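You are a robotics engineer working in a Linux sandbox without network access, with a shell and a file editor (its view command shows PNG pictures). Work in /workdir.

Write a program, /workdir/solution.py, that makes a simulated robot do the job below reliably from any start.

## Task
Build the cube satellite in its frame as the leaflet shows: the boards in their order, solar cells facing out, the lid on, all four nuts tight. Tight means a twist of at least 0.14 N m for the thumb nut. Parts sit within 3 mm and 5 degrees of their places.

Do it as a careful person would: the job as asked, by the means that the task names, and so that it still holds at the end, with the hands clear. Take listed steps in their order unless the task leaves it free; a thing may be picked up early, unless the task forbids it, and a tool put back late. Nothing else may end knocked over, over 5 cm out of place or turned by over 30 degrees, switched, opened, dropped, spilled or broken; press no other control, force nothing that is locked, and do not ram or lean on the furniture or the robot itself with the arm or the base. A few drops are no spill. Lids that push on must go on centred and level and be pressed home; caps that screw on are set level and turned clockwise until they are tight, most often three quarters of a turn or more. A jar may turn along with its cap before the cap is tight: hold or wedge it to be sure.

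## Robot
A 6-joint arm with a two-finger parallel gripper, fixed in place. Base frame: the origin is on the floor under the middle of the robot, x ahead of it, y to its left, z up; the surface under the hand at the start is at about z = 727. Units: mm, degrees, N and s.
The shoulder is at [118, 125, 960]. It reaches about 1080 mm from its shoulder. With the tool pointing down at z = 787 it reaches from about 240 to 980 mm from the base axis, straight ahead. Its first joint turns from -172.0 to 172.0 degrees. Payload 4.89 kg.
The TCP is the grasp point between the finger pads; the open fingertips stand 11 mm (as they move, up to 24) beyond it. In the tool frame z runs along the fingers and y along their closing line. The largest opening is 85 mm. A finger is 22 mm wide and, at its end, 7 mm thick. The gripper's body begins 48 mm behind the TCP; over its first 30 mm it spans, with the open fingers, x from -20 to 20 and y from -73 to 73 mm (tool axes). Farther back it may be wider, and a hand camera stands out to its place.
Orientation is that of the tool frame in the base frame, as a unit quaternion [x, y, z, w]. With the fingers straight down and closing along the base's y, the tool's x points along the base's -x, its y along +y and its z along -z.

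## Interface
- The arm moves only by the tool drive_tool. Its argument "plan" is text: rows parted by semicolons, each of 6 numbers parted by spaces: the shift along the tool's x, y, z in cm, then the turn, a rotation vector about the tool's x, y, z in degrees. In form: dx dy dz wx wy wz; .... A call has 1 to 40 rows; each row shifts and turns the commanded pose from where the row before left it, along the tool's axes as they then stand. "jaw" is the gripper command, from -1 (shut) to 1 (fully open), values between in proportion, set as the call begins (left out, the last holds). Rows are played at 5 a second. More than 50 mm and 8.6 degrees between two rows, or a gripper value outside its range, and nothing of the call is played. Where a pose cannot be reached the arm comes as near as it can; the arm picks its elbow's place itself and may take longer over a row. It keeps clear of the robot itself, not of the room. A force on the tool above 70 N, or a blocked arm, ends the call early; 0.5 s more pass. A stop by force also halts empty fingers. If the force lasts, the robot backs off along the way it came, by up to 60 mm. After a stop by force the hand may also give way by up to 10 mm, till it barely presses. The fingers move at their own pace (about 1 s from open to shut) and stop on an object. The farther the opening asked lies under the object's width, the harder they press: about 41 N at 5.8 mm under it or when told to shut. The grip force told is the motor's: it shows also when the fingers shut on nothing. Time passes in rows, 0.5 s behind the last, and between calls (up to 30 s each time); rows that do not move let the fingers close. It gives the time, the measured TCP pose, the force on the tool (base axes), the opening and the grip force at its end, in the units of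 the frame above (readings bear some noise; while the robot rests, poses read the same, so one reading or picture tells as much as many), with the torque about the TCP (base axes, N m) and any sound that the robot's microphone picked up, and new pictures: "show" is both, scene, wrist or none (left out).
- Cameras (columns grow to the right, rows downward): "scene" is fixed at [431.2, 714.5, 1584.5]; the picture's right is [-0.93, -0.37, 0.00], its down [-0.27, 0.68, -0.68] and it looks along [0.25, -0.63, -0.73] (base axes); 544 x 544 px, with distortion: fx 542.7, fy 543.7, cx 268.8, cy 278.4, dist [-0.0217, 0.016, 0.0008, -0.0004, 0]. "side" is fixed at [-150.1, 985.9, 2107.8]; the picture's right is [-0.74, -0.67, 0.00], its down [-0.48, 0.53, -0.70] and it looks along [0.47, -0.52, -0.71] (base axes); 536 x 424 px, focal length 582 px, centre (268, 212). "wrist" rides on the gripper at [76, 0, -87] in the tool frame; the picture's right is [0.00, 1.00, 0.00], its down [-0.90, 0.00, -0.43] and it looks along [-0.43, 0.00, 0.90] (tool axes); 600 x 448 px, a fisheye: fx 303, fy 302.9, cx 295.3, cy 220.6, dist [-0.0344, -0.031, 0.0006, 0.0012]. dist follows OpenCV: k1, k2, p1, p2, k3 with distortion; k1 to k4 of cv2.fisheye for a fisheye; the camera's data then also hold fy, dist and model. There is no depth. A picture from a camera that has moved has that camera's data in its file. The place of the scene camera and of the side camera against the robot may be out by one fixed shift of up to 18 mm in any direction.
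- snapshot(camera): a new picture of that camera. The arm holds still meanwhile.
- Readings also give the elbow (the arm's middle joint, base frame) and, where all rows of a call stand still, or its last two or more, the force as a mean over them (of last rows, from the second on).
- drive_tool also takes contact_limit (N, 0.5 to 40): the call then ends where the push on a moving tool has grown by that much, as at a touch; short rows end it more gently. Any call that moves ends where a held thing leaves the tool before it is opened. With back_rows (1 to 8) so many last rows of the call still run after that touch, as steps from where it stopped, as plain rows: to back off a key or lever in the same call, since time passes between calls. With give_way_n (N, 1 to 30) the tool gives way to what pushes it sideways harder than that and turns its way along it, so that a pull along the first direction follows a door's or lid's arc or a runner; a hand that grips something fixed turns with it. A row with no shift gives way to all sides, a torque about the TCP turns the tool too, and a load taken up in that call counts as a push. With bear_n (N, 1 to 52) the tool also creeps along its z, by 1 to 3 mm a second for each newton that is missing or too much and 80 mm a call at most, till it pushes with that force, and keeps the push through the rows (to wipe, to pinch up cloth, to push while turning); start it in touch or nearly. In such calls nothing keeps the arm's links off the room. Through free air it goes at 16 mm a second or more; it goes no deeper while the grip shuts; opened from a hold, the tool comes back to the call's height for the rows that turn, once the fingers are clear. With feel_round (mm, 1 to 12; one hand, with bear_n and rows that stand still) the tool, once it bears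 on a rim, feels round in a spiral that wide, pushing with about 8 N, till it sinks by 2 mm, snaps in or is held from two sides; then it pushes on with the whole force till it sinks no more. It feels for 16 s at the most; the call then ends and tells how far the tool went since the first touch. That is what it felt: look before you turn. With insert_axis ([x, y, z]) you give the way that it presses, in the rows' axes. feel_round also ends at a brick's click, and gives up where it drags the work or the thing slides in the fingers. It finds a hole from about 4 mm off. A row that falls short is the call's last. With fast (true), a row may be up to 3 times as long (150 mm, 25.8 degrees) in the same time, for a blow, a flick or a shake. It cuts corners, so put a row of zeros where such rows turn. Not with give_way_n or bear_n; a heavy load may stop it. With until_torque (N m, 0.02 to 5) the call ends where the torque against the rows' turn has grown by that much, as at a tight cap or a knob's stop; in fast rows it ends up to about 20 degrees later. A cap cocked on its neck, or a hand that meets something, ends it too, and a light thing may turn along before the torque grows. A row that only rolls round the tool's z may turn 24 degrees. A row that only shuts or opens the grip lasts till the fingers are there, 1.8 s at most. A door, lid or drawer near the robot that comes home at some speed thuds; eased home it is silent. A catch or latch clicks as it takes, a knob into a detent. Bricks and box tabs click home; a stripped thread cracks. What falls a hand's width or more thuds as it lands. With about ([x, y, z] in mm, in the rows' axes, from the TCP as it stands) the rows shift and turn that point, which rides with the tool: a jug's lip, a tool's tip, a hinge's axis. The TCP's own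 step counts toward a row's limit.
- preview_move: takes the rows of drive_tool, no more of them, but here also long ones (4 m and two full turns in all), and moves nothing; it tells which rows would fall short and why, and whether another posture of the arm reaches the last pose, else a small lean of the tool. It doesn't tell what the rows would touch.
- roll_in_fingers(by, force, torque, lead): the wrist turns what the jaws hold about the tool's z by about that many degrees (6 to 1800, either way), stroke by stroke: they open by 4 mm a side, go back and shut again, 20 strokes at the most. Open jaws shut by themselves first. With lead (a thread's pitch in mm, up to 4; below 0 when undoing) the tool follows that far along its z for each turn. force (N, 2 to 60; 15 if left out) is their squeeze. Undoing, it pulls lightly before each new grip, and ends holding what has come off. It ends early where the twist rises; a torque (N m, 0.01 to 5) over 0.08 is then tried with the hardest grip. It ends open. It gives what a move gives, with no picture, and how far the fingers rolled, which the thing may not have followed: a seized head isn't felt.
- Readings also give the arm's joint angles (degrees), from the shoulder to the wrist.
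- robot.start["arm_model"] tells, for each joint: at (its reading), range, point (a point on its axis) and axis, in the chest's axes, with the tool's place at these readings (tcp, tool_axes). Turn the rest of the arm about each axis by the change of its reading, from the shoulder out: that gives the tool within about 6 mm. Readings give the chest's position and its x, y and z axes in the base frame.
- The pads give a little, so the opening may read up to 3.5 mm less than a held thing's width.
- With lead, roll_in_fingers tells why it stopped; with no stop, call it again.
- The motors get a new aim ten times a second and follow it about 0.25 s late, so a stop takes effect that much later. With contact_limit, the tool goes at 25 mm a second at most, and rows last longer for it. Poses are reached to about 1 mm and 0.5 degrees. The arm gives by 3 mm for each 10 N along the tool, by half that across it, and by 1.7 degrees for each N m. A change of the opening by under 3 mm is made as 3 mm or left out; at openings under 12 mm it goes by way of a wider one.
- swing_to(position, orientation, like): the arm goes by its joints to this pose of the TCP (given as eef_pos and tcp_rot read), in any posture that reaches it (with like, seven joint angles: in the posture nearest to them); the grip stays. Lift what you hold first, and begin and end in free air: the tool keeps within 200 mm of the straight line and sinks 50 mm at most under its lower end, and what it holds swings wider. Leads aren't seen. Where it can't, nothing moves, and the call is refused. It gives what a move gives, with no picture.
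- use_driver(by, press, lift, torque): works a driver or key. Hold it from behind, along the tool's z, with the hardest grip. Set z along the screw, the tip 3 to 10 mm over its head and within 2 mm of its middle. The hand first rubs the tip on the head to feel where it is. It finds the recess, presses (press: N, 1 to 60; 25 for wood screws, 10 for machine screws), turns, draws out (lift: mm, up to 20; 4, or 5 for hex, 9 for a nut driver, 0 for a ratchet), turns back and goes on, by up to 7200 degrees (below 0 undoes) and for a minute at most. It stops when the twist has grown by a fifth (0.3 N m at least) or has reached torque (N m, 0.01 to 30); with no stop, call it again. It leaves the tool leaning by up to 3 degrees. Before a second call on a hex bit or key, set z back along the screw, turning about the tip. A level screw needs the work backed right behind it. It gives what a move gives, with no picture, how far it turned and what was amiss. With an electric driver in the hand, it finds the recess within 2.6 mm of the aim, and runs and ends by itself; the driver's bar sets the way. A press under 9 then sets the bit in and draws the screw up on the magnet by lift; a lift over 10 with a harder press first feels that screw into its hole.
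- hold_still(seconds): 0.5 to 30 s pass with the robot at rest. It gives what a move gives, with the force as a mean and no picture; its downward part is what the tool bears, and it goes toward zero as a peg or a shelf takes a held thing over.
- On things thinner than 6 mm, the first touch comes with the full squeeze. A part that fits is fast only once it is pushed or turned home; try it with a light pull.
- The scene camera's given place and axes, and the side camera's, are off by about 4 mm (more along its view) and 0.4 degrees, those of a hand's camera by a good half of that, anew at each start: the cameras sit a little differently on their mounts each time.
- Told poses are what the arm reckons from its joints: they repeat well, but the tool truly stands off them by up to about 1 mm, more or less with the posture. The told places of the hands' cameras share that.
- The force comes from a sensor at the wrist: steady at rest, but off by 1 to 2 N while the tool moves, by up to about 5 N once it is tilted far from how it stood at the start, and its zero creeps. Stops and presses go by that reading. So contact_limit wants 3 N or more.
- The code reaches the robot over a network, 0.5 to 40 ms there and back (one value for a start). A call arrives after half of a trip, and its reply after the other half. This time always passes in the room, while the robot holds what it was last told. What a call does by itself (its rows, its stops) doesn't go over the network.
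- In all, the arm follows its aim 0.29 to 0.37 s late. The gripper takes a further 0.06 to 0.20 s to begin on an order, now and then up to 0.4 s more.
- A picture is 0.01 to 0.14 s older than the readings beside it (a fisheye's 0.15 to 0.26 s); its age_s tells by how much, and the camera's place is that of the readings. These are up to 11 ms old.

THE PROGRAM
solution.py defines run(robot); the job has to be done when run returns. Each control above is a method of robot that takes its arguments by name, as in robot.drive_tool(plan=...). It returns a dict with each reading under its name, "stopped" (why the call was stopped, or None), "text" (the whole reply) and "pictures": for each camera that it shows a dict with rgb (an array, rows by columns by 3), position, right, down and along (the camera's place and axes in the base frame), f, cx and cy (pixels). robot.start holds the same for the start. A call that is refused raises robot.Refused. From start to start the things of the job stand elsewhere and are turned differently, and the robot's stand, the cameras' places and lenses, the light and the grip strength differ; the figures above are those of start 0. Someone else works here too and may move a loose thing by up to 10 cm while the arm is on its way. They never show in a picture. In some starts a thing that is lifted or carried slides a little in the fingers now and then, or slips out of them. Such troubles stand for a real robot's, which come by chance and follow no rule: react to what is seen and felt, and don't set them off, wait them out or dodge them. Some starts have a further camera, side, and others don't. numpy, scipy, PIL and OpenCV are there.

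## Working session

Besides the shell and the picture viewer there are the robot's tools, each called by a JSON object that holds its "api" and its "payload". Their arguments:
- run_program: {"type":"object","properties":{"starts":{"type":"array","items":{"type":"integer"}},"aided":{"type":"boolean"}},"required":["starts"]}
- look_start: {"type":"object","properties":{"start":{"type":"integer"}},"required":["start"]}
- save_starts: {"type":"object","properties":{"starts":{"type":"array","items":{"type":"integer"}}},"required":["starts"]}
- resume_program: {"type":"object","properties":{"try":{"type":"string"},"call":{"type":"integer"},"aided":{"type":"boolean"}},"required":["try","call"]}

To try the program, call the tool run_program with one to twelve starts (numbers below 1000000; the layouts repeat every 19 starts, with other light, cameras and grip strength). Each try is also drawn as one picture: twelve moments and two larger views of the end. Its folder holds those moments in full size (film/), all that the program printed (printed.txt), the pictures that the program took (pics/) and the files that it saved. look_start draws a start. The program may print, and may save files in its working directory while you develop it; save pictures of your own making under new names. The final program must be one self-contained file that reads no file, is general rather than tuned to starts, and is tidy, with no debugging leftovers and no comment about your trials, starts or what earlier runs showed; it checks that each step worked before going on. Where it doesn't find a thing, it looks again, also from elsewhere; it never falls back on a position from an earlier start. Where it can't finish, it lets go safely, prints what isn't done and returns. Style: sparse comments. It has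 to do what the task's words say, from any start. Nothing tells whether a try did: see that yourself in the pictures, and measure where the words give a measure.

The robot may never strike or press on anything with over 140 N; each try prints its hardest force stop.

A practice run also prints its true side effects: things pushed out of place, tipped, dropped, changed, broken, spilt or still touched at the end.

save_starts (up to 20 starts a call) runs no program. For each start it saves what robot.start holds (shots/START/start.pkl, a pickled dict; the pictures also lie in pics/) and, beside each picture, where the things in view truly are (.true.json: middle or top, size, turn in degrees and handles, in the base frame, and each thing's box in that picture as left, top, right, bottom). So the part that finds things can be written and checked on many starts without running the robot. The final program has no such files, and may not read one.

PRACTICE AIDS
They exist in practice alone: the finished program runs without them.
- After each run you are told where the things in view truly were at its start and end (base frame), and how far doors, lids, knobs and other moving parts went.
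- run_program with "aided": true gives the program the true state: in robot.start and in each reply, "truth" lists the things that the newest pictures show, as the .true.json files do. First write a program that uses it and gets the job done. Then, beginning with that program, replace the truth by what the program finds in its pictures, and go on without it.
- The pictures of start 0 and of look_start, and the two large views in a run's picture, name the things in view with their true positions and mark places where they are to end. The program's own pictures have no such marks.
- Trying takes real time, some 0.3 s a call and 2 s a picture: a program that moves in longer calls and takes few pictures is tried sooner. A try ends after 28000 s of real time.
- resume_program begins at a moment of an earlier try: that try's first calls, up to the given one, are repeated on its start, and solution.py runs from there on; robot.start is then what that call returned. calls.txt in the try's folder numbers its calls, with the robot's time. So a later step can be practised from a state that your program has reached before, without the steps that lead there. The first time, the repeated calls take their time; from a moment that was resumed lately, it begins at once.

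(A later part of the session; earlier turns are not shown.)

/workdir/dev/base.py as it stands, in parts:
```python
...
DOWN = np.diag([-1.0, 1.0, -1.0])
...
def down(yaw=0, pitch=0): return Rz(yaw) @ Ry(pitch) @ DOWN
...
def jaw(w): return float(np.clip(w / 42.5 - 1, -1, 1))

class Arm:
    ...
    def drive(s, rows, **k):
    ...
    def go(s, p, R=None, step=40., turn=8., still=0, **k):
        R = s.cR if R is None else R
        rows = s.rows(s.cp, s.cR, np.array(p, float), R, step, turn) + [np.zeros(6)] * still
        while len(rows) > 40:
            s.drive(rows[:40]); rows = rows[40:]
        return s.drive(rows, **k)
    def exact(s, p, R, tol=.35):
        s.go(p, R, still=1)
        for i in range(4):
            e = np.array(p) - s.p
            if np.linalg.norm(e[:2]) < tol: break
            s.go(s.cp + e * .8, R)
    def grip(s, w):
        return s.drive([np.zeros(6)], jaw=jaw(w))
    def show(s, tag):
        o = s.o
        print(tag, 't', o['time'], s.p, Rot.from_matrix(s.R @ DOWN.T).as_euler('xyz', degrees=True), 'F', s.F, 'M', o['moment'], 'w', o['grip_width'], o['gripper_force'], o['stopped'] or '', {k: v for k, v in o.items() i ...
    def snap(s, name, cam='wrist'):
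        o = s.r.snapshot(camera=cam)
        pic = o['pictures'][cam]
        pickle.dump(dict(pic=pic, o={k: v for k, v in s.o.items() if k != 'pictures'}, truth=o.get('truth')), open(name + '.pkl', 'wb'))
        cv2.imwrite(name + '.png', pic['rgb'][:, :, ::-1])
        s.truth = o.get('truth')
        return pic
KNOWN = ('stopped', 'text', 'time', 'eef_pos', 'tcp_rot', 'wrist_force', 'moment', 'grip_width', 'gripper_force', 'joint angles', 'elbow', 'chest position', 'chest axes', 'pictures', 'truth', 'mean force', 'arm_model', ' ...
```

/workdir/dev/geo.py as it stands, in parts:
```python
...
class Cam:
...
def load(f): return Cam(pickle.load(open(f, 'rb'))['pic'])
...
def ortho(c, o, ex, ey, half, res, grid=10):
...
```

```bash
cd /workdir; cat runs/009*/printed.txt | sed 's/the force on the tool changed by.*/TOUCH/' | grep -v -E '^(chest|elbow|joint|time:|tcp_rot|eef_pos|wrist_f|moment|grip_w|gripper_f)' | cut -c1-420
```

```text
down t 253.7 [ 733.9 -298.6  809.8] [0.11 0.11 0.11] F [-0.5  0.4  0.6] M [-0.06, -0.07, 0.01] w 23.9 0.2  
grip t 255.1 [ 733.8 -298.6  809.8] [0.11 0.11 0.11] F [-0.25  0.3   0.58] M [-0.06, -0.06, 0.0] w 2.7 35.1  
lift t 257.3 [ 733.7 -298.4  829.7] [0.11 0.11 0.11] F [-0.13  0.13 -0.61] M [0.01, -0.03, -0.01] w 2.7 35.5  
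[([815.0, 116.0, 787.0], -180.0, 0, [743.0, 832.0]), ([861.0, 70.0, 787.0], 90.0, 0, [743.0, 832.0]), ([735.0, -298.0, 796.0], -180.0, 0, [752.0, 841.0])]
[([815.0, 116.0, 787.0], -180.0, 0, [743.0, 832.0]), ([861.0, 70.0, 787.0], 90.0, 0, [743.0, 832.0])]
over t 264.9 [768.6  70.1 928.7] [ 0.08 -0.41 90.  ] F [-0.1  0.1  0.4] M [0.0, -0.01, 0.02] w 0.0 32.6  
[([815.0, 116.0, 787.0], -180.0, 0, [743.0, 832.0]), ([861.0, 70.0, 787.0], 90.0, 0, [743.0, 832.0])]
z t 268.0 [768.7  70.9 900.6] [-0.16  0.   90.  ] F [-0.14  0.3   0.23] M [-0.05, -0.03, 0.0] w 0.0 32.8  
on t 271.6 [768.1  70.6 842.7] [-0.16  0.   90.  ] F [-0.4  0.8  0. ] M [-0.1, -0.03, 0.0] w 0.0 33.0  
open t 273.0 [768.1  70.6 842.7] [-0.16  0.   90.  ] F [-0.25  0.48  0.46] M [-0.05, -0.01, 0.0] w 12.2 0.0  
out t 274.4 [768.   70.6 860.9] [-0.16  0.   90.  ] F [-0.5  0.3 -0.1] M [-0.05, -0.06, -0.02] w 12.2 0.1  
[([815.0, 116.0, 787.0], -180.0, 0, [743.0, 832.0]), ([861.0, 70.0, 787.0], 90.0, 0, [743.0, 832.0])]
down t 290.4 [ 733.3 -343.5  809.7] [  0.11   0.11 179.89] F [-0.6  0.3  0.2] M [-0.03, -0.07, 0.0] w 23.9 0.0  
grip t 291.8 [ 733.5 -343.6  809.8] [  0.23   0.34 179.89] F [-0.17  0.04  0.45] M [-0.03, -0.03, 0.02] w 2.7 35.5  
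lift t 294.0 [ 733.7 -343.6  830.3] [ -0.11  -0.46 179.89] F [-0.33  0.29 -0.63] M [0.0, 0.01, -0.01] w 2.7 35.8  
[([815.0, 116.0, 787.0], -180.0, 0, [743.0, 832.0]), ([861.0, 70.0, 787.0], 90.0, 0, [743.0, 832.0]), ([735.0, -344.0, 797.0], 180.0, 1, [752.0, 842.0])]
[([815.0, 116.0, 787.0], -180.0, 0, [743.0, 832.0]), ([861.0, 70.0, 787.0], 90.0, 0, [743.0, 832.0]), ([735.0, -343.0, 907.0], 180.0, 0, [862.0, 951.0])]
over t 305.7 [814.3  24.7 927.8] [ 0.    0.   -0.11] F [-0.2  0.1 -0.4] M [0.0, -0.02, 0.01] w 2.7 35.1  
[([815.0, 116.0, 787.0], -180.0, 0, [743.0, 832.0]), ([861.0, 70.0, 787.0], 90.0, 0, [743.0, 832.0]), ([814.0, 25.0, 895.0], 0.0, 0, [850.0, 939.0])]
z t 308.1 [814.2  25.  910.9] [-0.    0.11 -0.11] F [ 0.  -0.3  0.6] M [0.05, 0.05, 0.02] w 2.7 36.1 stopped in row 9: TOUCH
feel t 317.3 [815.5  22.8 832.5] [ 0.69 -0.12  0.23] F [-0.58  0.31  2.84] M [-0.09, -0.01, 0.01] w 2.7 36.1 stopped in row 2: it sank and bears again, or is held from two sides; the commanded pose is now the measured one {'the tool went since the first touch': [1.1, -2.1, -78.3], 'stopped in row 2': 'it sank and bears again, or is held from two sides; the commanded pose is now the measured one'}
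on t 318.5 [815.3  23.2 841.9] [-0.11  0.    0.23] F [-0.4  0.  -0.7] M [0.0, -0.05, 0.0] w 2.7 35.2  
open t 319.5 [815.3  23.3 841.9] [-0.11  0.    0.23] F [-0.27  0.15 -0.44] M [-0.03, 0.01, 0.0] w 12.2 0.1  
out t 320.9 [815.3  23.1 859.4] [-0.11 -0.   -0.34] F [-0.6  0.7 -0.1] M [-0.09, -0.08, -0.01] w 12.2 0.0  
[([815.0, 116.0, 787.0], -180.0, 0, [743.0, 832.0]), ([861.0, 70.0, 787.0], 90.0, 0, [743.0, 832.0]), ([815.0, 23.0, 787.0], 0.0, 0, [743.0, 832.0])]
down t 332.0 [609.2 -37.5 755.1] [ -0.19  -0.17 -32.88] F [0.1 0.4 0.3] M [-0.05, 0.03, 0.01] w 44.8 0.1  
grip t 333.4 [609.2 -37.5 755.2] [ -0.19  -0.17 -32.88] F [-0.12  0.16  0.5 ] M [0.11, 0.16, 0.04] w 25.1 41.0  
over t 341.2 [814.   69.9 884.8] [-0.46  0.    0.  ] F [-0.4  0.2 -1.2] M [-0.04, -0.04, 0.0] w 25.1 40.4  
[([816.0, 70.0, 865.0], -90.0, 0, [856.0, 874.0])]
z t 344.9 [814.   70.  860.8] [-0.23 -0.23  0.  ] F [-1.66  0.1   3.68] M [0.05, -0.07, 0.06] w 25.1 41.1 stopped in row 16: TOUCH
bear t 346.7 [814.1  69.9 860.7] [-0.23 -0.34  0.  ] F [-2.74  0.44  7.17] M [-0.18, -0.07, -0.12] w 24.7 40.9  
[([816.0, 70.0, 841.0], -90.0, 0, [833.0, 850.0])]
down t 358.9 [629.1  97.1 759.9] [0.11 0.23 0.  ] F [-0.5  0.5  0.3] M [-0.07, -0.07, 0.01] w 39.9 0.1  
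grip t 360.3 [629.   97.1 759.9] [0.11 0.23 0.  ] F [-0.57  0.35  0.49] M [-0.05, -0.09, 0.01] w 18.2 40.6  
over t 365.0 [784.2  94.1 888.9] [0.11 0.   0.  ] F [-0.4  0.5 -0.1] M [-0.07, -0.05, 0.0] w 18.2 40.5  
[([785.0, 94.0, 867.0], 105.0, 1, [856.0, 878.0])]
z t 368.0 [783.9  93.7 874.8] [0.11 0.   0.  ] F [-0.9 -0.1  0.2] M [-0.05, -0.04, 0.03] w 18.2 40.5 stopped in row 12: TOUCH
[([785.0, 94.0, 853.0], 105.0, 0, [842.0, 864.0])]
roll t 418.0 [784.7  93.8 873.8] [-0.57 -0.46 -0.46] F [-0.47  0.26 -0.03] M [-0.02, -0.04, 0.01] w 28.5 0.1  {'fingers rolled': 720.0, 'strokes': 6}
mean force: [-0.47, 0.26, -0.03]
fingers rolled: 720.0
strokes: 6
[([785.0, 94.0, 851.0], 105.0, 0, [840.0, 862.0])]
roll t 468.4 [784.7  94.1 872.8] [-1.26 -0.69 -0.45] F [-0.53  0.26  0.11] M [-0.04, -0.05, 0.02] w 28.5 0.0  {'fingers rolled': 720.0, 'strokes': 6}
mean force: [-0.53, 0.26, 0.11]
fingers rolled: 720.0
strokes: 6
[([785.0, 94.0, 850.0], 105.0, 0, [839.0, 861.0])]
roll t 528.8 [784.9  94.2 872.7] [-1.44 -0.37 16.33] F [-0.49  0.56 -0.26] M [-0.07, -0.08, -0.01] w 28.5 0.2 the twist at the wrist rose to the torque asked for {'fingers rolled': 696.0, 'strokes': 7}
mean force: [-0.49, 0.56, -0.26]
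fingers rolled: 696.0
strokes: 7
stopped: the twist at the wrist rose to the torque asked for
[([785.0, 94.0, 848.0], 91.0, 0, [837.0, 859.0])]
down t 535.8 [634.9 211.  759.9] [ 0.   -0.11 -0.23] F [-0.5  0.3  0.4] M [-0.04, -0.07, 0.01] w 40.3 0.1  
grip t 537.2 [634.9 211.  759.9] [ 0.   -0.11 -0.23] F [-0.47  0.38  0.45] M [-0.06, -0.06, 0.01] w 18.6 40.7  
over t 546.6 [844.1 100.5 888.9] [ 0.23 -0.34  0.34] F [-0.1  0.4  0. ] M [-0.03, 0.01, 0.02] w 18.6 40.7  
[([785.0, 94.0, 848.0], 91.0, 0, [837.0, 859.0]), ([845.0, 101.0, 867.0], -179.0, 0, [856.0, 878.0])]
z t 549.6 [844.1  99.6 874.4] [ 0.11 -0.23  0.34] F [-0.1 -0.1  0.3] M [-0.1, -0.01, -0.01] w 18.6 41.3 stopped in row 12: TOUCH
[([785.0, 94.0, 848.0], 91.0, 0, [837.0, 859.0]), ([845.0, 100.0, 853.0], -179.0, 0, [842.0, 864.0])]
bear t 551.1 [844.1  99.6 874.4] [ 0.11 -0.34  0.34] F [ 0.02 -2.04  3.47] M [-0.09, -0.02, -0.01] w 18.6 40.9  
turn t 551.9 [844.1  99.9 874.4] [ -0.05  -0.36 -20.04] F [ 0.2 -2.3  3.9] M [0.08, 0.01, 0.03] w 18.6 40.9  
turn t 552.7 [844.2 100.  874.3] [  0.16  -0.43 -39.77] F [ 1.2 -2.   2.1] M [-0.09, -0.01, 0.03] w 18.6 40.7  
turn t 553.5 [844.4 100.1 874.4] [  0.07  -0.36 -59.9 ] F [ 1.2 -2.5  4.2] M [-0.04, -0.03, 0.03] w 18.6 40.3  
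turn t 554.4 [844.6 100.1 874.4] [ -0.01  -0.16 -80.34] F [ 2.5 -2.3  2.2] M [-0.1, -0.03, 0.01] w 18.6 40.6  
turn t 555.2 [844.8 100.1 874.3] [   0.01   -0.16 -100.3 ] F [ 4.7 -1.3  2.2] M [-0.05, -0.1, 0.04] w 18.6 40.7  
turn t 556.0 [844.9 100.  874.3] [   0.1    -0.06 -120.16] F [ 5.7 -1.3  2.4] M [-0.05, -0.03, 0.04] w 18.6 40.6  
turn t 557.0 [845.  100.  874.3] [   0.11   -0.04 -140.23] F [ 4.8 -1.8  1.9] M [-0.01, -0.07, 0.03] w 18.6 41.0  
[([785.0, 94.0, 848.0], 91.0, 0, [837.0, 859.0]), ([845.0, 100.0, 852.0], 41.0, 0, [841.0, 863.0])]
```

```bash
cd /workdir; tail -5 runs/009_start0/calls.txt; cat > dev/e8.py <<'EOF'
def run(robot):
    a = Arm(robot)
    def tr(name):
        print([(t['centre'], t['yaw'], t['tilt'], t['foot_top_z']) for t in a.truth if name in t['name'] and t['centre'][2] > 780])
    T = np.array([784.6, 94.0, 874.5])
    a.go([*T[:2], 900], down(60), jaw=jaw(30)); a.exact(T, down(60)); a.grip(0); a.show('grip')
    a.snap('n0'); 
    for i in range(40):
        a.drive([[0, 0, 0, 0, 0, 2.5]] + [np.zeros(6)] * 0)
        print(i, round(Rot.from_matrix(a.R @ DOWN.T).as_euler('xyz', degrees=True)[2], 1), a.o['moment'], a.F, a.o['grip_width'], {k: v for k, v in a.o.items() if k not in KNOWN} or '')
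        if i % 10 == 9: a.snap('n%d' % i); tr('nut')
    a.grip(30); a.go([*T[:2], 950], down(0))
    P = np.array([500, 450, 1250.])
    for yaw, w in ((20, 85), (110, 85), (110, 20)):
        a.go(P, down(yaw), jaw=jaw(w), still=3); a.show('g'); a.snap('g%d_%d' % (yaw, w), 'scene')
EOF
cat dev/base.py dev/e8.py > solution.py
```

```text
278 556.0 s drive_tool
279 557.0 s drive_tool
280 558.7 s drive_tool
281 558.7 s snapshot
282 559.7 s drive_tool
```

{"api": "resume_program", "payload": {"try": "runs/009_start0", "call": 282, "aided": true}}

```text
start 0: the program ran to its end; ended at 455 s after 60 calls; force stops 0; side effects: none; picture: runs/010_start0/film.png
truly, at the start (base frame, mm): battery board middle [793.0, 205.0, 749.0], turned 92.0 degrees; computer board middle [755.0, 470.0, 747.0], turned -34.0 degrees; radio board middle [597.0, 307.0, 746.0], turned -148.0 degrees; solar panel middle [735.0, -205.0, 776.0], turned -180.0 degrees; solar panel middle [735.0, -251.0, 776.0], turned -180.0 degrees; solar panel middle [735.0, -299.0, 776.0], turned 180.0 degrees; solar panel middle [735.0, -345.0, 776.0], turned -180.0 degrees; antenna lid middle [610.0, -39.0, 735.0], turned -123.0 degrees; thumb nut middle [739.0, 305.0, 738.0], turned 60.0 degrees; thumb nut middle [630.0, 96.0, 738.0], turned 106.0 degrees; thumb nut middle [636.0, 210.0, 738.0], turned -179.0 degrees; thumb nut middle [784.0, -90.0, 738.0], turned -90.0 degrees
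truly, at the end (base frame, mm): battery board middle [815.0, 71.0, 765.0], turned -90.0 degrees; computer board middle [815.0, 71.0, 787.0], turned -90.0 degrees; radio board middle [814.0, 70.0, 810.0], turned -90.0 degrees; solar panel middle [815.0, 116.0, 787.0], turned -180.0 degrees; solar panel middle [861.0, 70.0, 787.0], turned 90.0 degrees; solar panel middle [772.0, 68.0, 855.0], turned -94.0 degrees; solar panel middle [735.0, -345.0, 776.0], turned -180.0 degrees; antenna lid middle [610.0, -39.0, 735.0], turned -123.0 degrees; thumb nut middle [739.0, 305.0, 738.0], turned 60.0 degrees; thumb nut middle [630.0, 96.0, 738.0], turned 106.0 degrees; thumb nut middle [636.0, 210.0, 738.0], turned -179.0 degrees; thumb nut middle [784.0, -90.0, 738.0], turned -90.0 degrees
2  0.3 -0.1] 0.0 
12 178.1 [-0.05, 0.04, 0.01] [ 0.2  0.4 -0.2] 0.0 
13 178.1 [-0.05, -0.05, 0.0] [-0.5  0.4 -0.1] 0.0 
14 178.1 [-0.08, -0.01, 0.02] [-0.2  0.5  0.1] 0.0 
15 177.6 [-0.05, 0.0, 0.02] [-0.2  0.3 -0.2] 0.0 
16 177.6 [-0.08, -0.04, 0.0] [-0.3  0.7 -0.5] 0.0 
17 177.6 [-0.07, -0.05, 0.02] [-0.4  0.5  0. ] 0.0 
18 177.6 [-0.05, -0.01, 0.02] [-0.2  0.3 -0.3] 0.0 
19 177.2 [-0.01, -0.01, 0.02] [-0.1  0.1 -0.4] 0.0 
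[]
20 177.2 [-0.07, 0.0, 0.02] [ 0.   0.5 -0.1] 0.0 
21 177.2 [-0.1, 0.07, 0.03] [ 0.2  0.6 -0.3] 0.0 
22 177.2 [-0.09, 0.0, 0.02] [-0.2  0.6  0. ] 0.0 
23 176.7 [-0.07, 0.0, 0.02] [-0.1  0.6 -0.2] 0.0 
24 176.7 [-0.06, -0.03, 0.02] [-0.3  0.4 -0.2] 0.0 
25 176.7 [-0.07, -0.05, 0.01] [-0.4  0.4 -0.2] 0.0 
26 176.2 [-0.03, 0.0, 0.03] [-0.1  0.3 -0.3] 0.0 
27 176.2 [-0.06, -0.02, 0.01] [-0.2  0.4 -0.1] 0.0 
28 176.2 [-0.05, -0.02, 0.02] [-0.2  0.4 -0.2] 0.0 
29 176.2 [-0.09, 0.01, 0.02] [-0.1  0.7 -0.6] 0.0 
[]
30 176.2 [-0.08, 0.02, 0.03] [ 0.   0.6 -0.5] 0.0 
31 175.7 [-0.1, 0.03, 0.02] [0.  0.7 0.2] 0.0 
32 175.7 [-0.05, 0.05, 0.04] [0.2 0.4 0. ] 0.0 
33 175.7 [-0.05, 0.02, 0.04] [ 0.   0.4 -0.2] 0.0 
34 175.3 [-0.07, 0.03, 0.02] [0.2 0.5 0. ] 0.0 
35 175.2 [-0.08, -0.01, 0.02] [-0.2  0.6  0.2] 0.0 
36 175.2 [-0.09, 0.0, 0.02] [-0.1  0.7 -0.3] 0.0 
37 175.2 [-0.06, 0.0, 0.03] [-0.2  0.5 -0.3] 0.0 
38 174.7 [-0.01, 0.02, 0.02] [ 0.   0.1 -0.1] 0.0 
39 174.7 [-0.04, 0.02, 0.03] [ 0.   0.3 -0.3] 0.0 
[]
g t 449.4 [ 739.4 -408.3 1148.9] [ -7.64  -1.57 153.45] F [-0.2  0.2  0.3] M [-0.04, -0.01, 0.01] w 84.7 0.1  {'out of reach, approached as far as the arm can': 'row 14 (row 14: joint 3 at its end (1 is at the shoulder); short by 26.0 mm and 1.0 degrees)'}
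g t 452.0 [ 624.8 -447.1 1151.7] [  -5.55    3.1  -173.03] F [-0.1  0.1  0.2] M [-0.03, -0.01, 0.02] w 84.7 0.2 stopped in row 7: the arm was blocked (forearm on something outside); the commanded pose is now the measured one {'the forearm leant on something, up to 46 N': '', 'hardest press of base, trunk or arm so far': '44 N', 'stops so far': 1, 'stopped in row 7': 'the arm was blocked (forearm on something outside); the commanded pose is now the measured one'}
g t 454.7 [ 574.9  -95.5 1191.1] [ -4.29   1.01 157.45] F [-0.3  0.4 -0.1] M [-0.05, -0.03, 0.01] w 20.1 0.0  {'out of reach, approached as far as the arm can': 'row 10 (row 10: joint 6 at its end (1 is at the shoulder); short by 39.0 mm and 4.0 degrees)', 'hardest press of base, trunk or arm so far': '44 N', 'stops so far': 1}
```

```bash
cd /workdir; cat runs/010*/printed.txt | cut -c1-220; python3 - <<'EOF'
import sys; sys.path.insert(0,'dev')
from geo import *
from scipy.spatial.transform import Rotation as Rot
ims=[]
for n,ax in (('g20_85',0),('g110_85',1),('g110_20',1)):
    d=pickle.load(open(f'runs/010_start0/{n}.pkl','rb')); c=Cam(d['pic']); R=Rot.from_quat(d['o']['tcp_rot']).as_matrix()
    ims.append(ortho(c,np.array(d['o']['eef_pos'])-R[:,2]*80,R[:,ax],R[:,2],140,.5,20))
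cv2.imwrite('v/a.png',np.hstack(ims))
EOF
```

```text
grip t 410.7 [833.1  77.5 939.2] [ -1.72  -0.35 179.66] F [-0.43  0.37  0.12] M [-0.08, -0.06, 0.02] w 0.0 33.1  
0 179.7 [-0.12, -0.05, 0.02] [-0.4  0.8  0. ] 0.0 
1 179.5 [-0.05, -0.06, 0.0] [-0.5  0.3  0.2] 0.0 
2 179.5 [-0.03, 0.0, 0.02] [-0.1  0.2  0. ] 0.0 
3 179.5 [-0.04, -0.03, 0.0] [-0.3  0.2  0. ] 0.0 
4 179.1 [-0.08, 0.01, 0.02] [0.  0.5 0.4] 0.0 
5 179.1 [-0.06, -0.05, 0.02] [-0.5  0.4  0.1] 0.0 
6 179.1 [-0.07, 0.01, 0.03] [-0.1  0.4  0. ] 0.0 
7 178.6 [-0.05, 0.02, 0.01] [ 0.   0.4 -0.4] 0.0 
8 178.6 [0.0, -0.03, 0.01] [-0.3  0.   0.2] 0.0 
9 178.6 [-0.02, -0.03, 0.02] [-0.3  0.1 -0.1] 0.0 
[]
10 178.6 [-0.06, -0.05, 0.03] [-0.5  0.3 -0.1] 0.0 
11 178.1 [-0.04, -0.01, 0.01] [-0.2  0.3 -0.1] 0.0 
12 178.1 [-0.05, 0.04, 0.01] [ 0.2  0.4 -0.2] 0.0 
13 178.1 [-0.05, -0.05, 0.0] [-0.5  0.4 -0.1] 0.0 
14 178.1 [-0.08, -0.01, 0.02] [-0.2  0.5  0.1] 0.0 
15 177.6 [-0.05, 0.0, 0.02] [-0.2  0.3 -0.2] 0.0 
16 177.6 [-0.08, -0.04, 0.0] [-0.3  0.7 -0.5] 0.0 
17 177.6 [-0.07, -0.05, 0.02] [-0.4  0.5  0. ] 0.0 
18 177.6 [-0.05, -0.01, 0.02] [-0.2  0.3 -0.3] 0.0 
19 177.2 [-0.01, -0.01, 0.02] [-0.1  0.1 -0.4] 0.0 
[]
20 177.2 [-0.07, 0.0, 0.02] [ 0.   0.5 -0.1] 0.0 
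21 177.2 [-0.1, 0.07, 0.03] [ 0.2  0.6 -0.3] 0.0 
22 177.2 [-0.09, 0.0, 0.02] [-0.2  0.6  0. ] 0.0 
23 176.7 [-0.07, 0.0, 0.02] [-0.1  0.6 -0.2] 0.0 
24 176.7 [-0.06, -0.03, 0.02] [-0.3  0.4 -0.2] 0.0 
25 176.7 [-0.07, -0.05, 0.01] [-0.4  0.4 -0.2] 0.0 
26 176.2 [-0.03, 0.0, 0.03] [-0.1  0.3 -0.3] 0.0 
27 176.2 [-0.06, -0.02, 0.01] [-0.2  0.4 -0.1] 0.0 
28 176.2 [-0.05, -0.02, 0.02] [-0.2  0.4 -0.2] 0.0 
29 176.2 [-0.09, 0.01, 0.02] [-0.1  0.7 -0.6] 0.0 
[]
30 176.2 [-0.08, 0.02, 0.03] [ 0.   0.6 -0.5] 0.0 
31 175.7 [-0.1, 0.03, 0.02] [0.  0.7 0.2] 0.0 
32 175.7 [-0.05, 0.05, 0.04] [0.2 0.4 0. ] 0.0 
33 175.7 [-0.05, 0.02, 0.04] [ 0.   0.4 -0.2] 0.0 
34 175.3 [-0.07, 0.03, 0.02] [0.2 0.5 0. ] 0.0 
35 175.2 [-0.08, -0.01, 0.02] [-0.2  0.6  0.2] 0.0 
36 175.2 [-0.09, 0.0, 0.02] [-0.1  0.7 -0.3] 0.0 
37 175.2 [-0.06, 0.0, 0.03] [-0.2  0.5 -0.3] 0.0 
38 174.7 [-0.01, 0.02, 0.02] [ 0.   0.1 -0.1] 0.0 
39 174.7 [-0.04, 0.02, 0.03] [ 0.   0.3 -0.3] 0.0 
[]
g t 449.4 [ 739.4 -408.3 1148.9] [ -7.64  -1.57 153.45] F [-0.2  0.2  0.3] M [-0.04, -0.01, 0.01] w 84.7 0.1  {'out of reach, approached as far as the arm can': 'row 14 (row 14: joint 3 at its end (1 is at the shoulder);
g t 452.0 [ 624.8 -447.1 1151.7] [  -5.55    3.1  -173.03] F [-0.1  0.1  0.2] M [-0.03, -0.01, 0.02] w 84.7 0.2 stopped in row 7: the arm was blocked (forearm on something outside); the commanded pose is now the measured
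g t 454.7 [ 574.9  -95.5 1191.1] [ -4.29   1.01 157.45] F [-0.3  0.4 -0.1] M [-0.05, -0.03, 0.01] w 20.1 0.0  {'out of reach, approached as far as the arm can': 'row 10 (row 10: joint 6 at its end (1 is at the shoulder);
```

View /workdir/v/a.png

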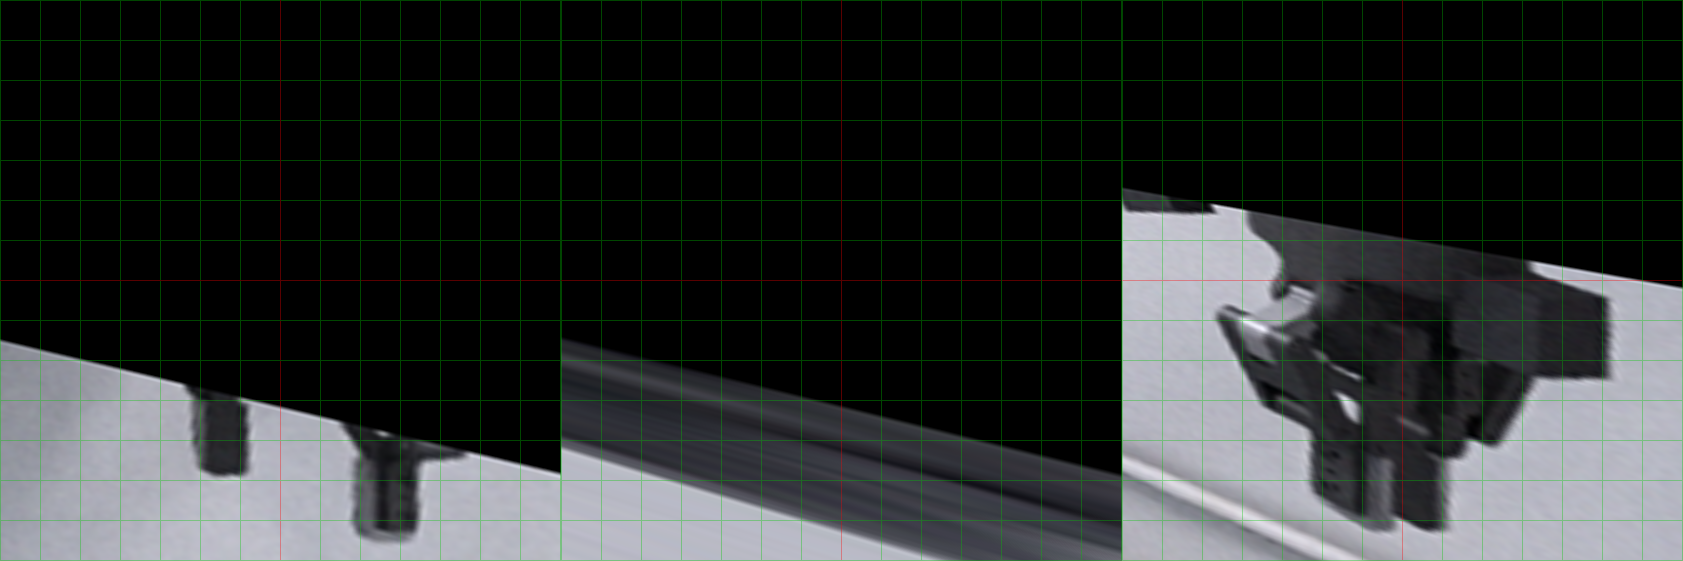

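```bash
cd /workdir; ls; ls dev runs; cat dev/base.py; cat dev/geo.py; cat dev/ba0.py
```

```text
dev
pics
runs
shots
solution.py
start0
v
dev:
ba0.py
base.py
cal0.npy
e1.py
e2.py
e3.py
e4.py
e5.py
e6.py
e7.py
e8.py
geo.py
mont.py

runs:
002_start1
003_start0
004_start0
005_start0
006_start0
007_start0
008_start0
009_start0
010_start0
import numpy as np, cv2, pickle
from scipy.spatial.transform import Rotation as Rot
np.set_printoptions(suppress=True, precision=2)
DOWN = np.diag([-1.0, 1.0, -1.0])
def Rz(d): return Rot.from_euler('z', d, degrees=True).as_matrix()
def Ry(d): return Rot.from_euler('y', d, degrees=True).as_matrix()
def Rx(d): return Rot.from_euler('x', d, degrees=True).as_matrix()
def down(yaw=0, pitch=0): return Rz(yaw) @ Ry(pitch) @ DOWN
CAM = np.array([76., 0, -87])
def jaw(w): return float(np.clip(w / 42.5 - 1, -1, 1))

class Arm:
    def __init__(s, robot):
        s.r = robot
        s.take(robot.start); s.cp, s.cR = s.p.copy(), s.R.copy(); s.n = 1
    def take(s, o):
        s.o = o
        s.p = np.array(o['eef_pos'], float); s.R = Rot.from_quat(o['tcp_rot']).as_matrix()
        s.F = np.array(o.get('mean force', o['wrist_force']), float)
        return o
    def sync(s):
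        s.cp, s.cR = s.p - s.F * [.15, .15, .3], s.R.copy(); s.n = 0
    def rows(s, p0, R0, p, R, step=40., turn=8.):
        rv = Rot.from_matrix(R0.T @ R).as_rotvec(degrees=True)
        n = int(max(1, np.ceil(np.linalg.norm(p - p0) / step), np.ceil(np.linalg.norm(rv) / turn)))
        out = []; Rc = R0; dR = Rot.from_rotvec(rv / n, degrees=True).as_matrix()
        for i in range(n):
            out.append(np.r_[Rc.T @ (p - p0) / n / 10, rv / n]); Rc = Rc @ dR
        return out
    def drive(s, rows, **k):
        plan = '; '.join(' '.join('%.4f' % v for v in r) for r in rows)
        o = s.take(s.r.drive_tool(plan=plan, **k))
        for r in rows:
            s.cp = s.cp + s.cR @ np.array(r[:3]) * 10; s.cR = s.cR @ Rot.from_rotvec(r[3:], degrees=True).as_matrix()
        if o['stopped'] or 'bear_n' in k or 'give_way_n' in k: s.sync()
        elif np.linalg.norm(s.F) < 3.5:
            s.n += 1; g = max(1 / s.n, .25)
            s.cp = s.cp + g * (s.p - s.cp); s.cR = s.cR @ Rot.from_rotvec(g * Rot.from_matrix(s.cR.T @ s.R).as_rotvec()).as_matrix()
        return o
    def go(s, p, R=None, step=40., turn=8., still=0, **k):
        R = s.cR if R is None else R
        rows = s.rows(s.cp, s.cR, np.array(p, float), R, step, turn) + [np.zeros(6)] * still
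        while len(rows) > 40:
            s.drive(rows[:40]); rows = rows[40:]
        return s.drive(rows, **k)
    def exact(s, p, R, tol=.35):
        s.go(p, R, still=1)
        for i in range(4):
            e = np.array(p) - s.p
            if np.linalg.norm(e[:2]) < tol: break
            s.go(s.cp + e * .8, R)
    def grip(s, w):
        return s.drive([np.zeros(6)], jaw=jaw(w))
    def show(s, tag):
        o = s.o
        print(tag, 't', o['time'], s.p, Rot.from_matrix(s.R @ DOWN.T).as_euler('xyz', degrees=True), 'F', s.F, 'M', o['moment'], 'w', o['grip_width'], o['gripper_force'], o['stopped'] or '', {k: v for k, v in o.items() if k not in KNOWN} or '')
    def snap(s, name, cam='wrist'):
        o = s.r.snapshot(camera=cam)
        pic = o['pictures'][cam]
        pickle.dump(dict(pic=pic, o={k: v for k, v in s.o.items() if k != 'pictures'}, truth=o.get('truth')), open(name + '.pkl', 'wb'))
        cv2.imwrite(name + '.png', pic['rgb'][:, :, ::-1])
        s.truth = o.get('truth')
        return pic
KNOWN = ('stopped', 'text', 'time', 'eef_pos', 'tcp_rot', 'wrist_force', 'moment', 'grip_width', 'gripper_force', 'joint angles', 'elbow', 'chest position', 'chest axes', 'pictures', 'truth', 'mean force', 'arm_model', 'taken', "joints allow a turn about the tool's z of")
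import numpy as np, cv2, pickle
class Cam:
    def __init__(s, pic):
        s.rgb = pic['rgb']; s.p = np.array(pic['position'], float)
        s.R = np.array([pic['right'], pic['down'], pic['along']], float)
        s.fx = pic['f']; s.fy = pic.get('fy', pic['f']); s.cx = pic['cx']; s.cy = pic['cy']
        s.d = np.array(pic.get('dist', [0] * 5), float); s.fish = pic.get('model') == 'fisheye'
    def proj(s, P):
        q = (np.asarray(P, float) - s.p) @ s.R.T
        x, y, z = q[..., 0], q[..., 1], q[..., 2]
        if s.fish:
            r = np.hypot(x, y) + 1e-9; t = np.arctan2(r, z); t2 = t * t; k = s.d
            g = t * (1 + t2 * (k[0] + t2 * (k[1] + t2 * (k[2] + t2 * k[3])))) / r
            u, v = x * g, y * g
        else:
            x, y = x / z, y / z; r2 = x * x + y * y; k = s.d
            g = 1 + r2 * (k[0] + r2 * (k[1] + r2 * k[4]))
            u = x * g + 2 * k[2] * x * y + k[3] * (r2 + 2 * x * x); v = y * g + k[2] * (r2 + 2 * y * y) + 2 * k[3] * x * y
        return np.stack([u * s.fx + s.cx, v * s.fy + s.cy], -1)
    def ray(s, uv):
        uv = np.asarray(uv, float); K = np.array([[s.fx, 0, s.cx], [0, s.fy, s.cy], [0, 0, 1]])
        f = cv2.fisheye.undistortPoints if s.fish else cv2.undistortPoints
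        n = f(uv.reshape(-1, 1, 2), K, s.d).reshape(-1, 2)
        d = np.c_[n, np.ones(len(n))] @ s.R
        d /= np.linalg.norm(d, axis=1)[:, None]
        return d.reshape(uv.shape[:-1] + (3,))
    def hit(s, uv, z):
        d = s.ray(uv); return s.p + d * ((z - s.p[2]) / d[..., 2])[..., None]
def load(f): return Cam(pickle.load(open(f, 'rb'))['pic'])
def tri(cams, uvs):
    A = np.zeros((3, 3)); b = np.zeros(3)
    for c, uv in zip(cams, uvs):
        d = c.ray(uv); M = np.eye(3) - np.outer(d, d); A += M; b += M @ c.p
    P = np.linalg.solve(A, b)
    return P, [np.round(c.proj(P) - uv, 1) for c, uv in zip(cams, uvs)]
def ortho(c, o, ex, ey, half, res, grid=10):
    n = int(half / res); t = np.arange(-n, n + 1) * res
    P = np.array(o, float) + t[None, :, None] * np.array(ex, float) + t[:, None, None] * np.array(ey, float)
    uv = c.proj(P).astype(np.float32)
    im = cv2.remap(c.rgb, uv[..., 0], uv[..., 1], cv2.INTER_CUBIC)[:, :, ::-1].copy()
    if grid:
        ov = im.copy()
        for g in range(-int(half // grid) * grid, int(half) + 1, grid):
            k = int(round(g / res)) + n
            cv2.line(ov, (k, 0), (k, 2 * n), (0, 0, 255) if g == 0 else (0, 200, 0), 1); cv2.line(ov, (0, k), (2 * n, k), (0, 0, 255) if g == 0 else (0, 200, 0), 1)
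        im = cv2.addWeighted(im, .65, ov, .35, 0)
    return im
import sys; sys.path.insert(0,'dev')
from geo import *
from scipy.spatial.transform import Rotation as Rot
from scipy.optimize import least_squares
import copy
def patch(c,o,half,res):
    n=int(half/res); t=np.arange(-n,n+1)*res
    P=np.array(o,float)+t[:,None,None]*np.array([1.,0,0])+t[None,:,None]*np.array([0,1.,0])
    uv=c.proj(P).astype(np.float32)
    return cv2.remap(c.rgb.astype(np.float32),uv[...,0],uv[...,1],cv2.INTER_CUBIC),t
def screw(c,o,rng=5):
    res=.2
    im,t=patch(c,o,rng+4,res); g=im[...,0]
    k=np.arange(-20,21)*res; r=np.hypot(*np.meshgrid(k,k))
    T=cv2.GaussianBlur(((r>1.8)&(r<6)).astype(np.float32),(0,0),3)
    m=(r<3.4).astype(np.float32)
    s=cv2.matchTemplate(g,T,cv2.TM_CCOEFF_NORMED,mask=m)
    s=np.nan_to_num(s)
    i,j=np.unravel_index(s.argmax(),s.shape)
    if 0<i<s.shape[0]-1 and 0<j<s.shape[1]-1:
        di=.5*(s[i-1,j]-s[i+1,j])/(s[i-1,j]-2*s[i,j]+s[i+1,j]); dj=.5*(s[i,j-1]-s[i,j+1])/(s[i,j-1]-2*s[i,j]+s[i,j+1])
    else: return None,0
    P=np.array(o,float)+[t[i+20]+di*res,t[j+20]+dj*res,0]
    return c.proj(P),s.max()
def fix(c,d):
    c=copy.copy(c); c.p=c.p+d[:3]@c.R; c.R=Rot.from_rotvec(d[3:6],degrees=True).as_matrix().T@c.R; return c
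if __name__=='__main__':
    fs=['runs/003_start0/'+n for n in ('frame0','frame1','frame2','frame3','leaf0','top0')]+['runs/004_start0/'+p+str(y) for p in ('fr','fl') for y in (0,80,160,-80,-160)]
    C=[load(f+'.pkl') for f in fs]
    S=np.array([[815.5+a*72,71.7+b*72,740] for a in (-1,1) for b in (-1,1)])
    obs=[]
    for i,c in enumerate(C):
        for j,s in enumerate(S):
            uv,q=screw(c,s)
            if q>.8: obs.append((i,j,uv,q))
    def res(x):
        Cs=[fix(c,x[:6]) for c in C]; P=x[6:].reshape(4,3)
        return np.concatenate([Cs[i].proj(P[j])-uv for i,j,uv,q in obs])
    r=least_squares(res,np.r_[np.zeros(6),S.ravel()],loss='cauchy',f_scale=.3)
    np.set_printoptions(suppress=True,precision=2)
    print(r.x[:6]); print(r.x[6:].reshape(4,3), r.x[6:].reshape(4,3).mean(0))
    for o,e in zip(obs,res(r.x).reshape(-1,2)): print(fs[o[0]][-8:],o[1],round(o[3],2),e,end=' | ')
    print(np.sqrt(np.diag(np.linalg.inv(r.jac.T@r.jac)))*.2)
    np.save('dev/cal0.npy',r.x[:6])
```

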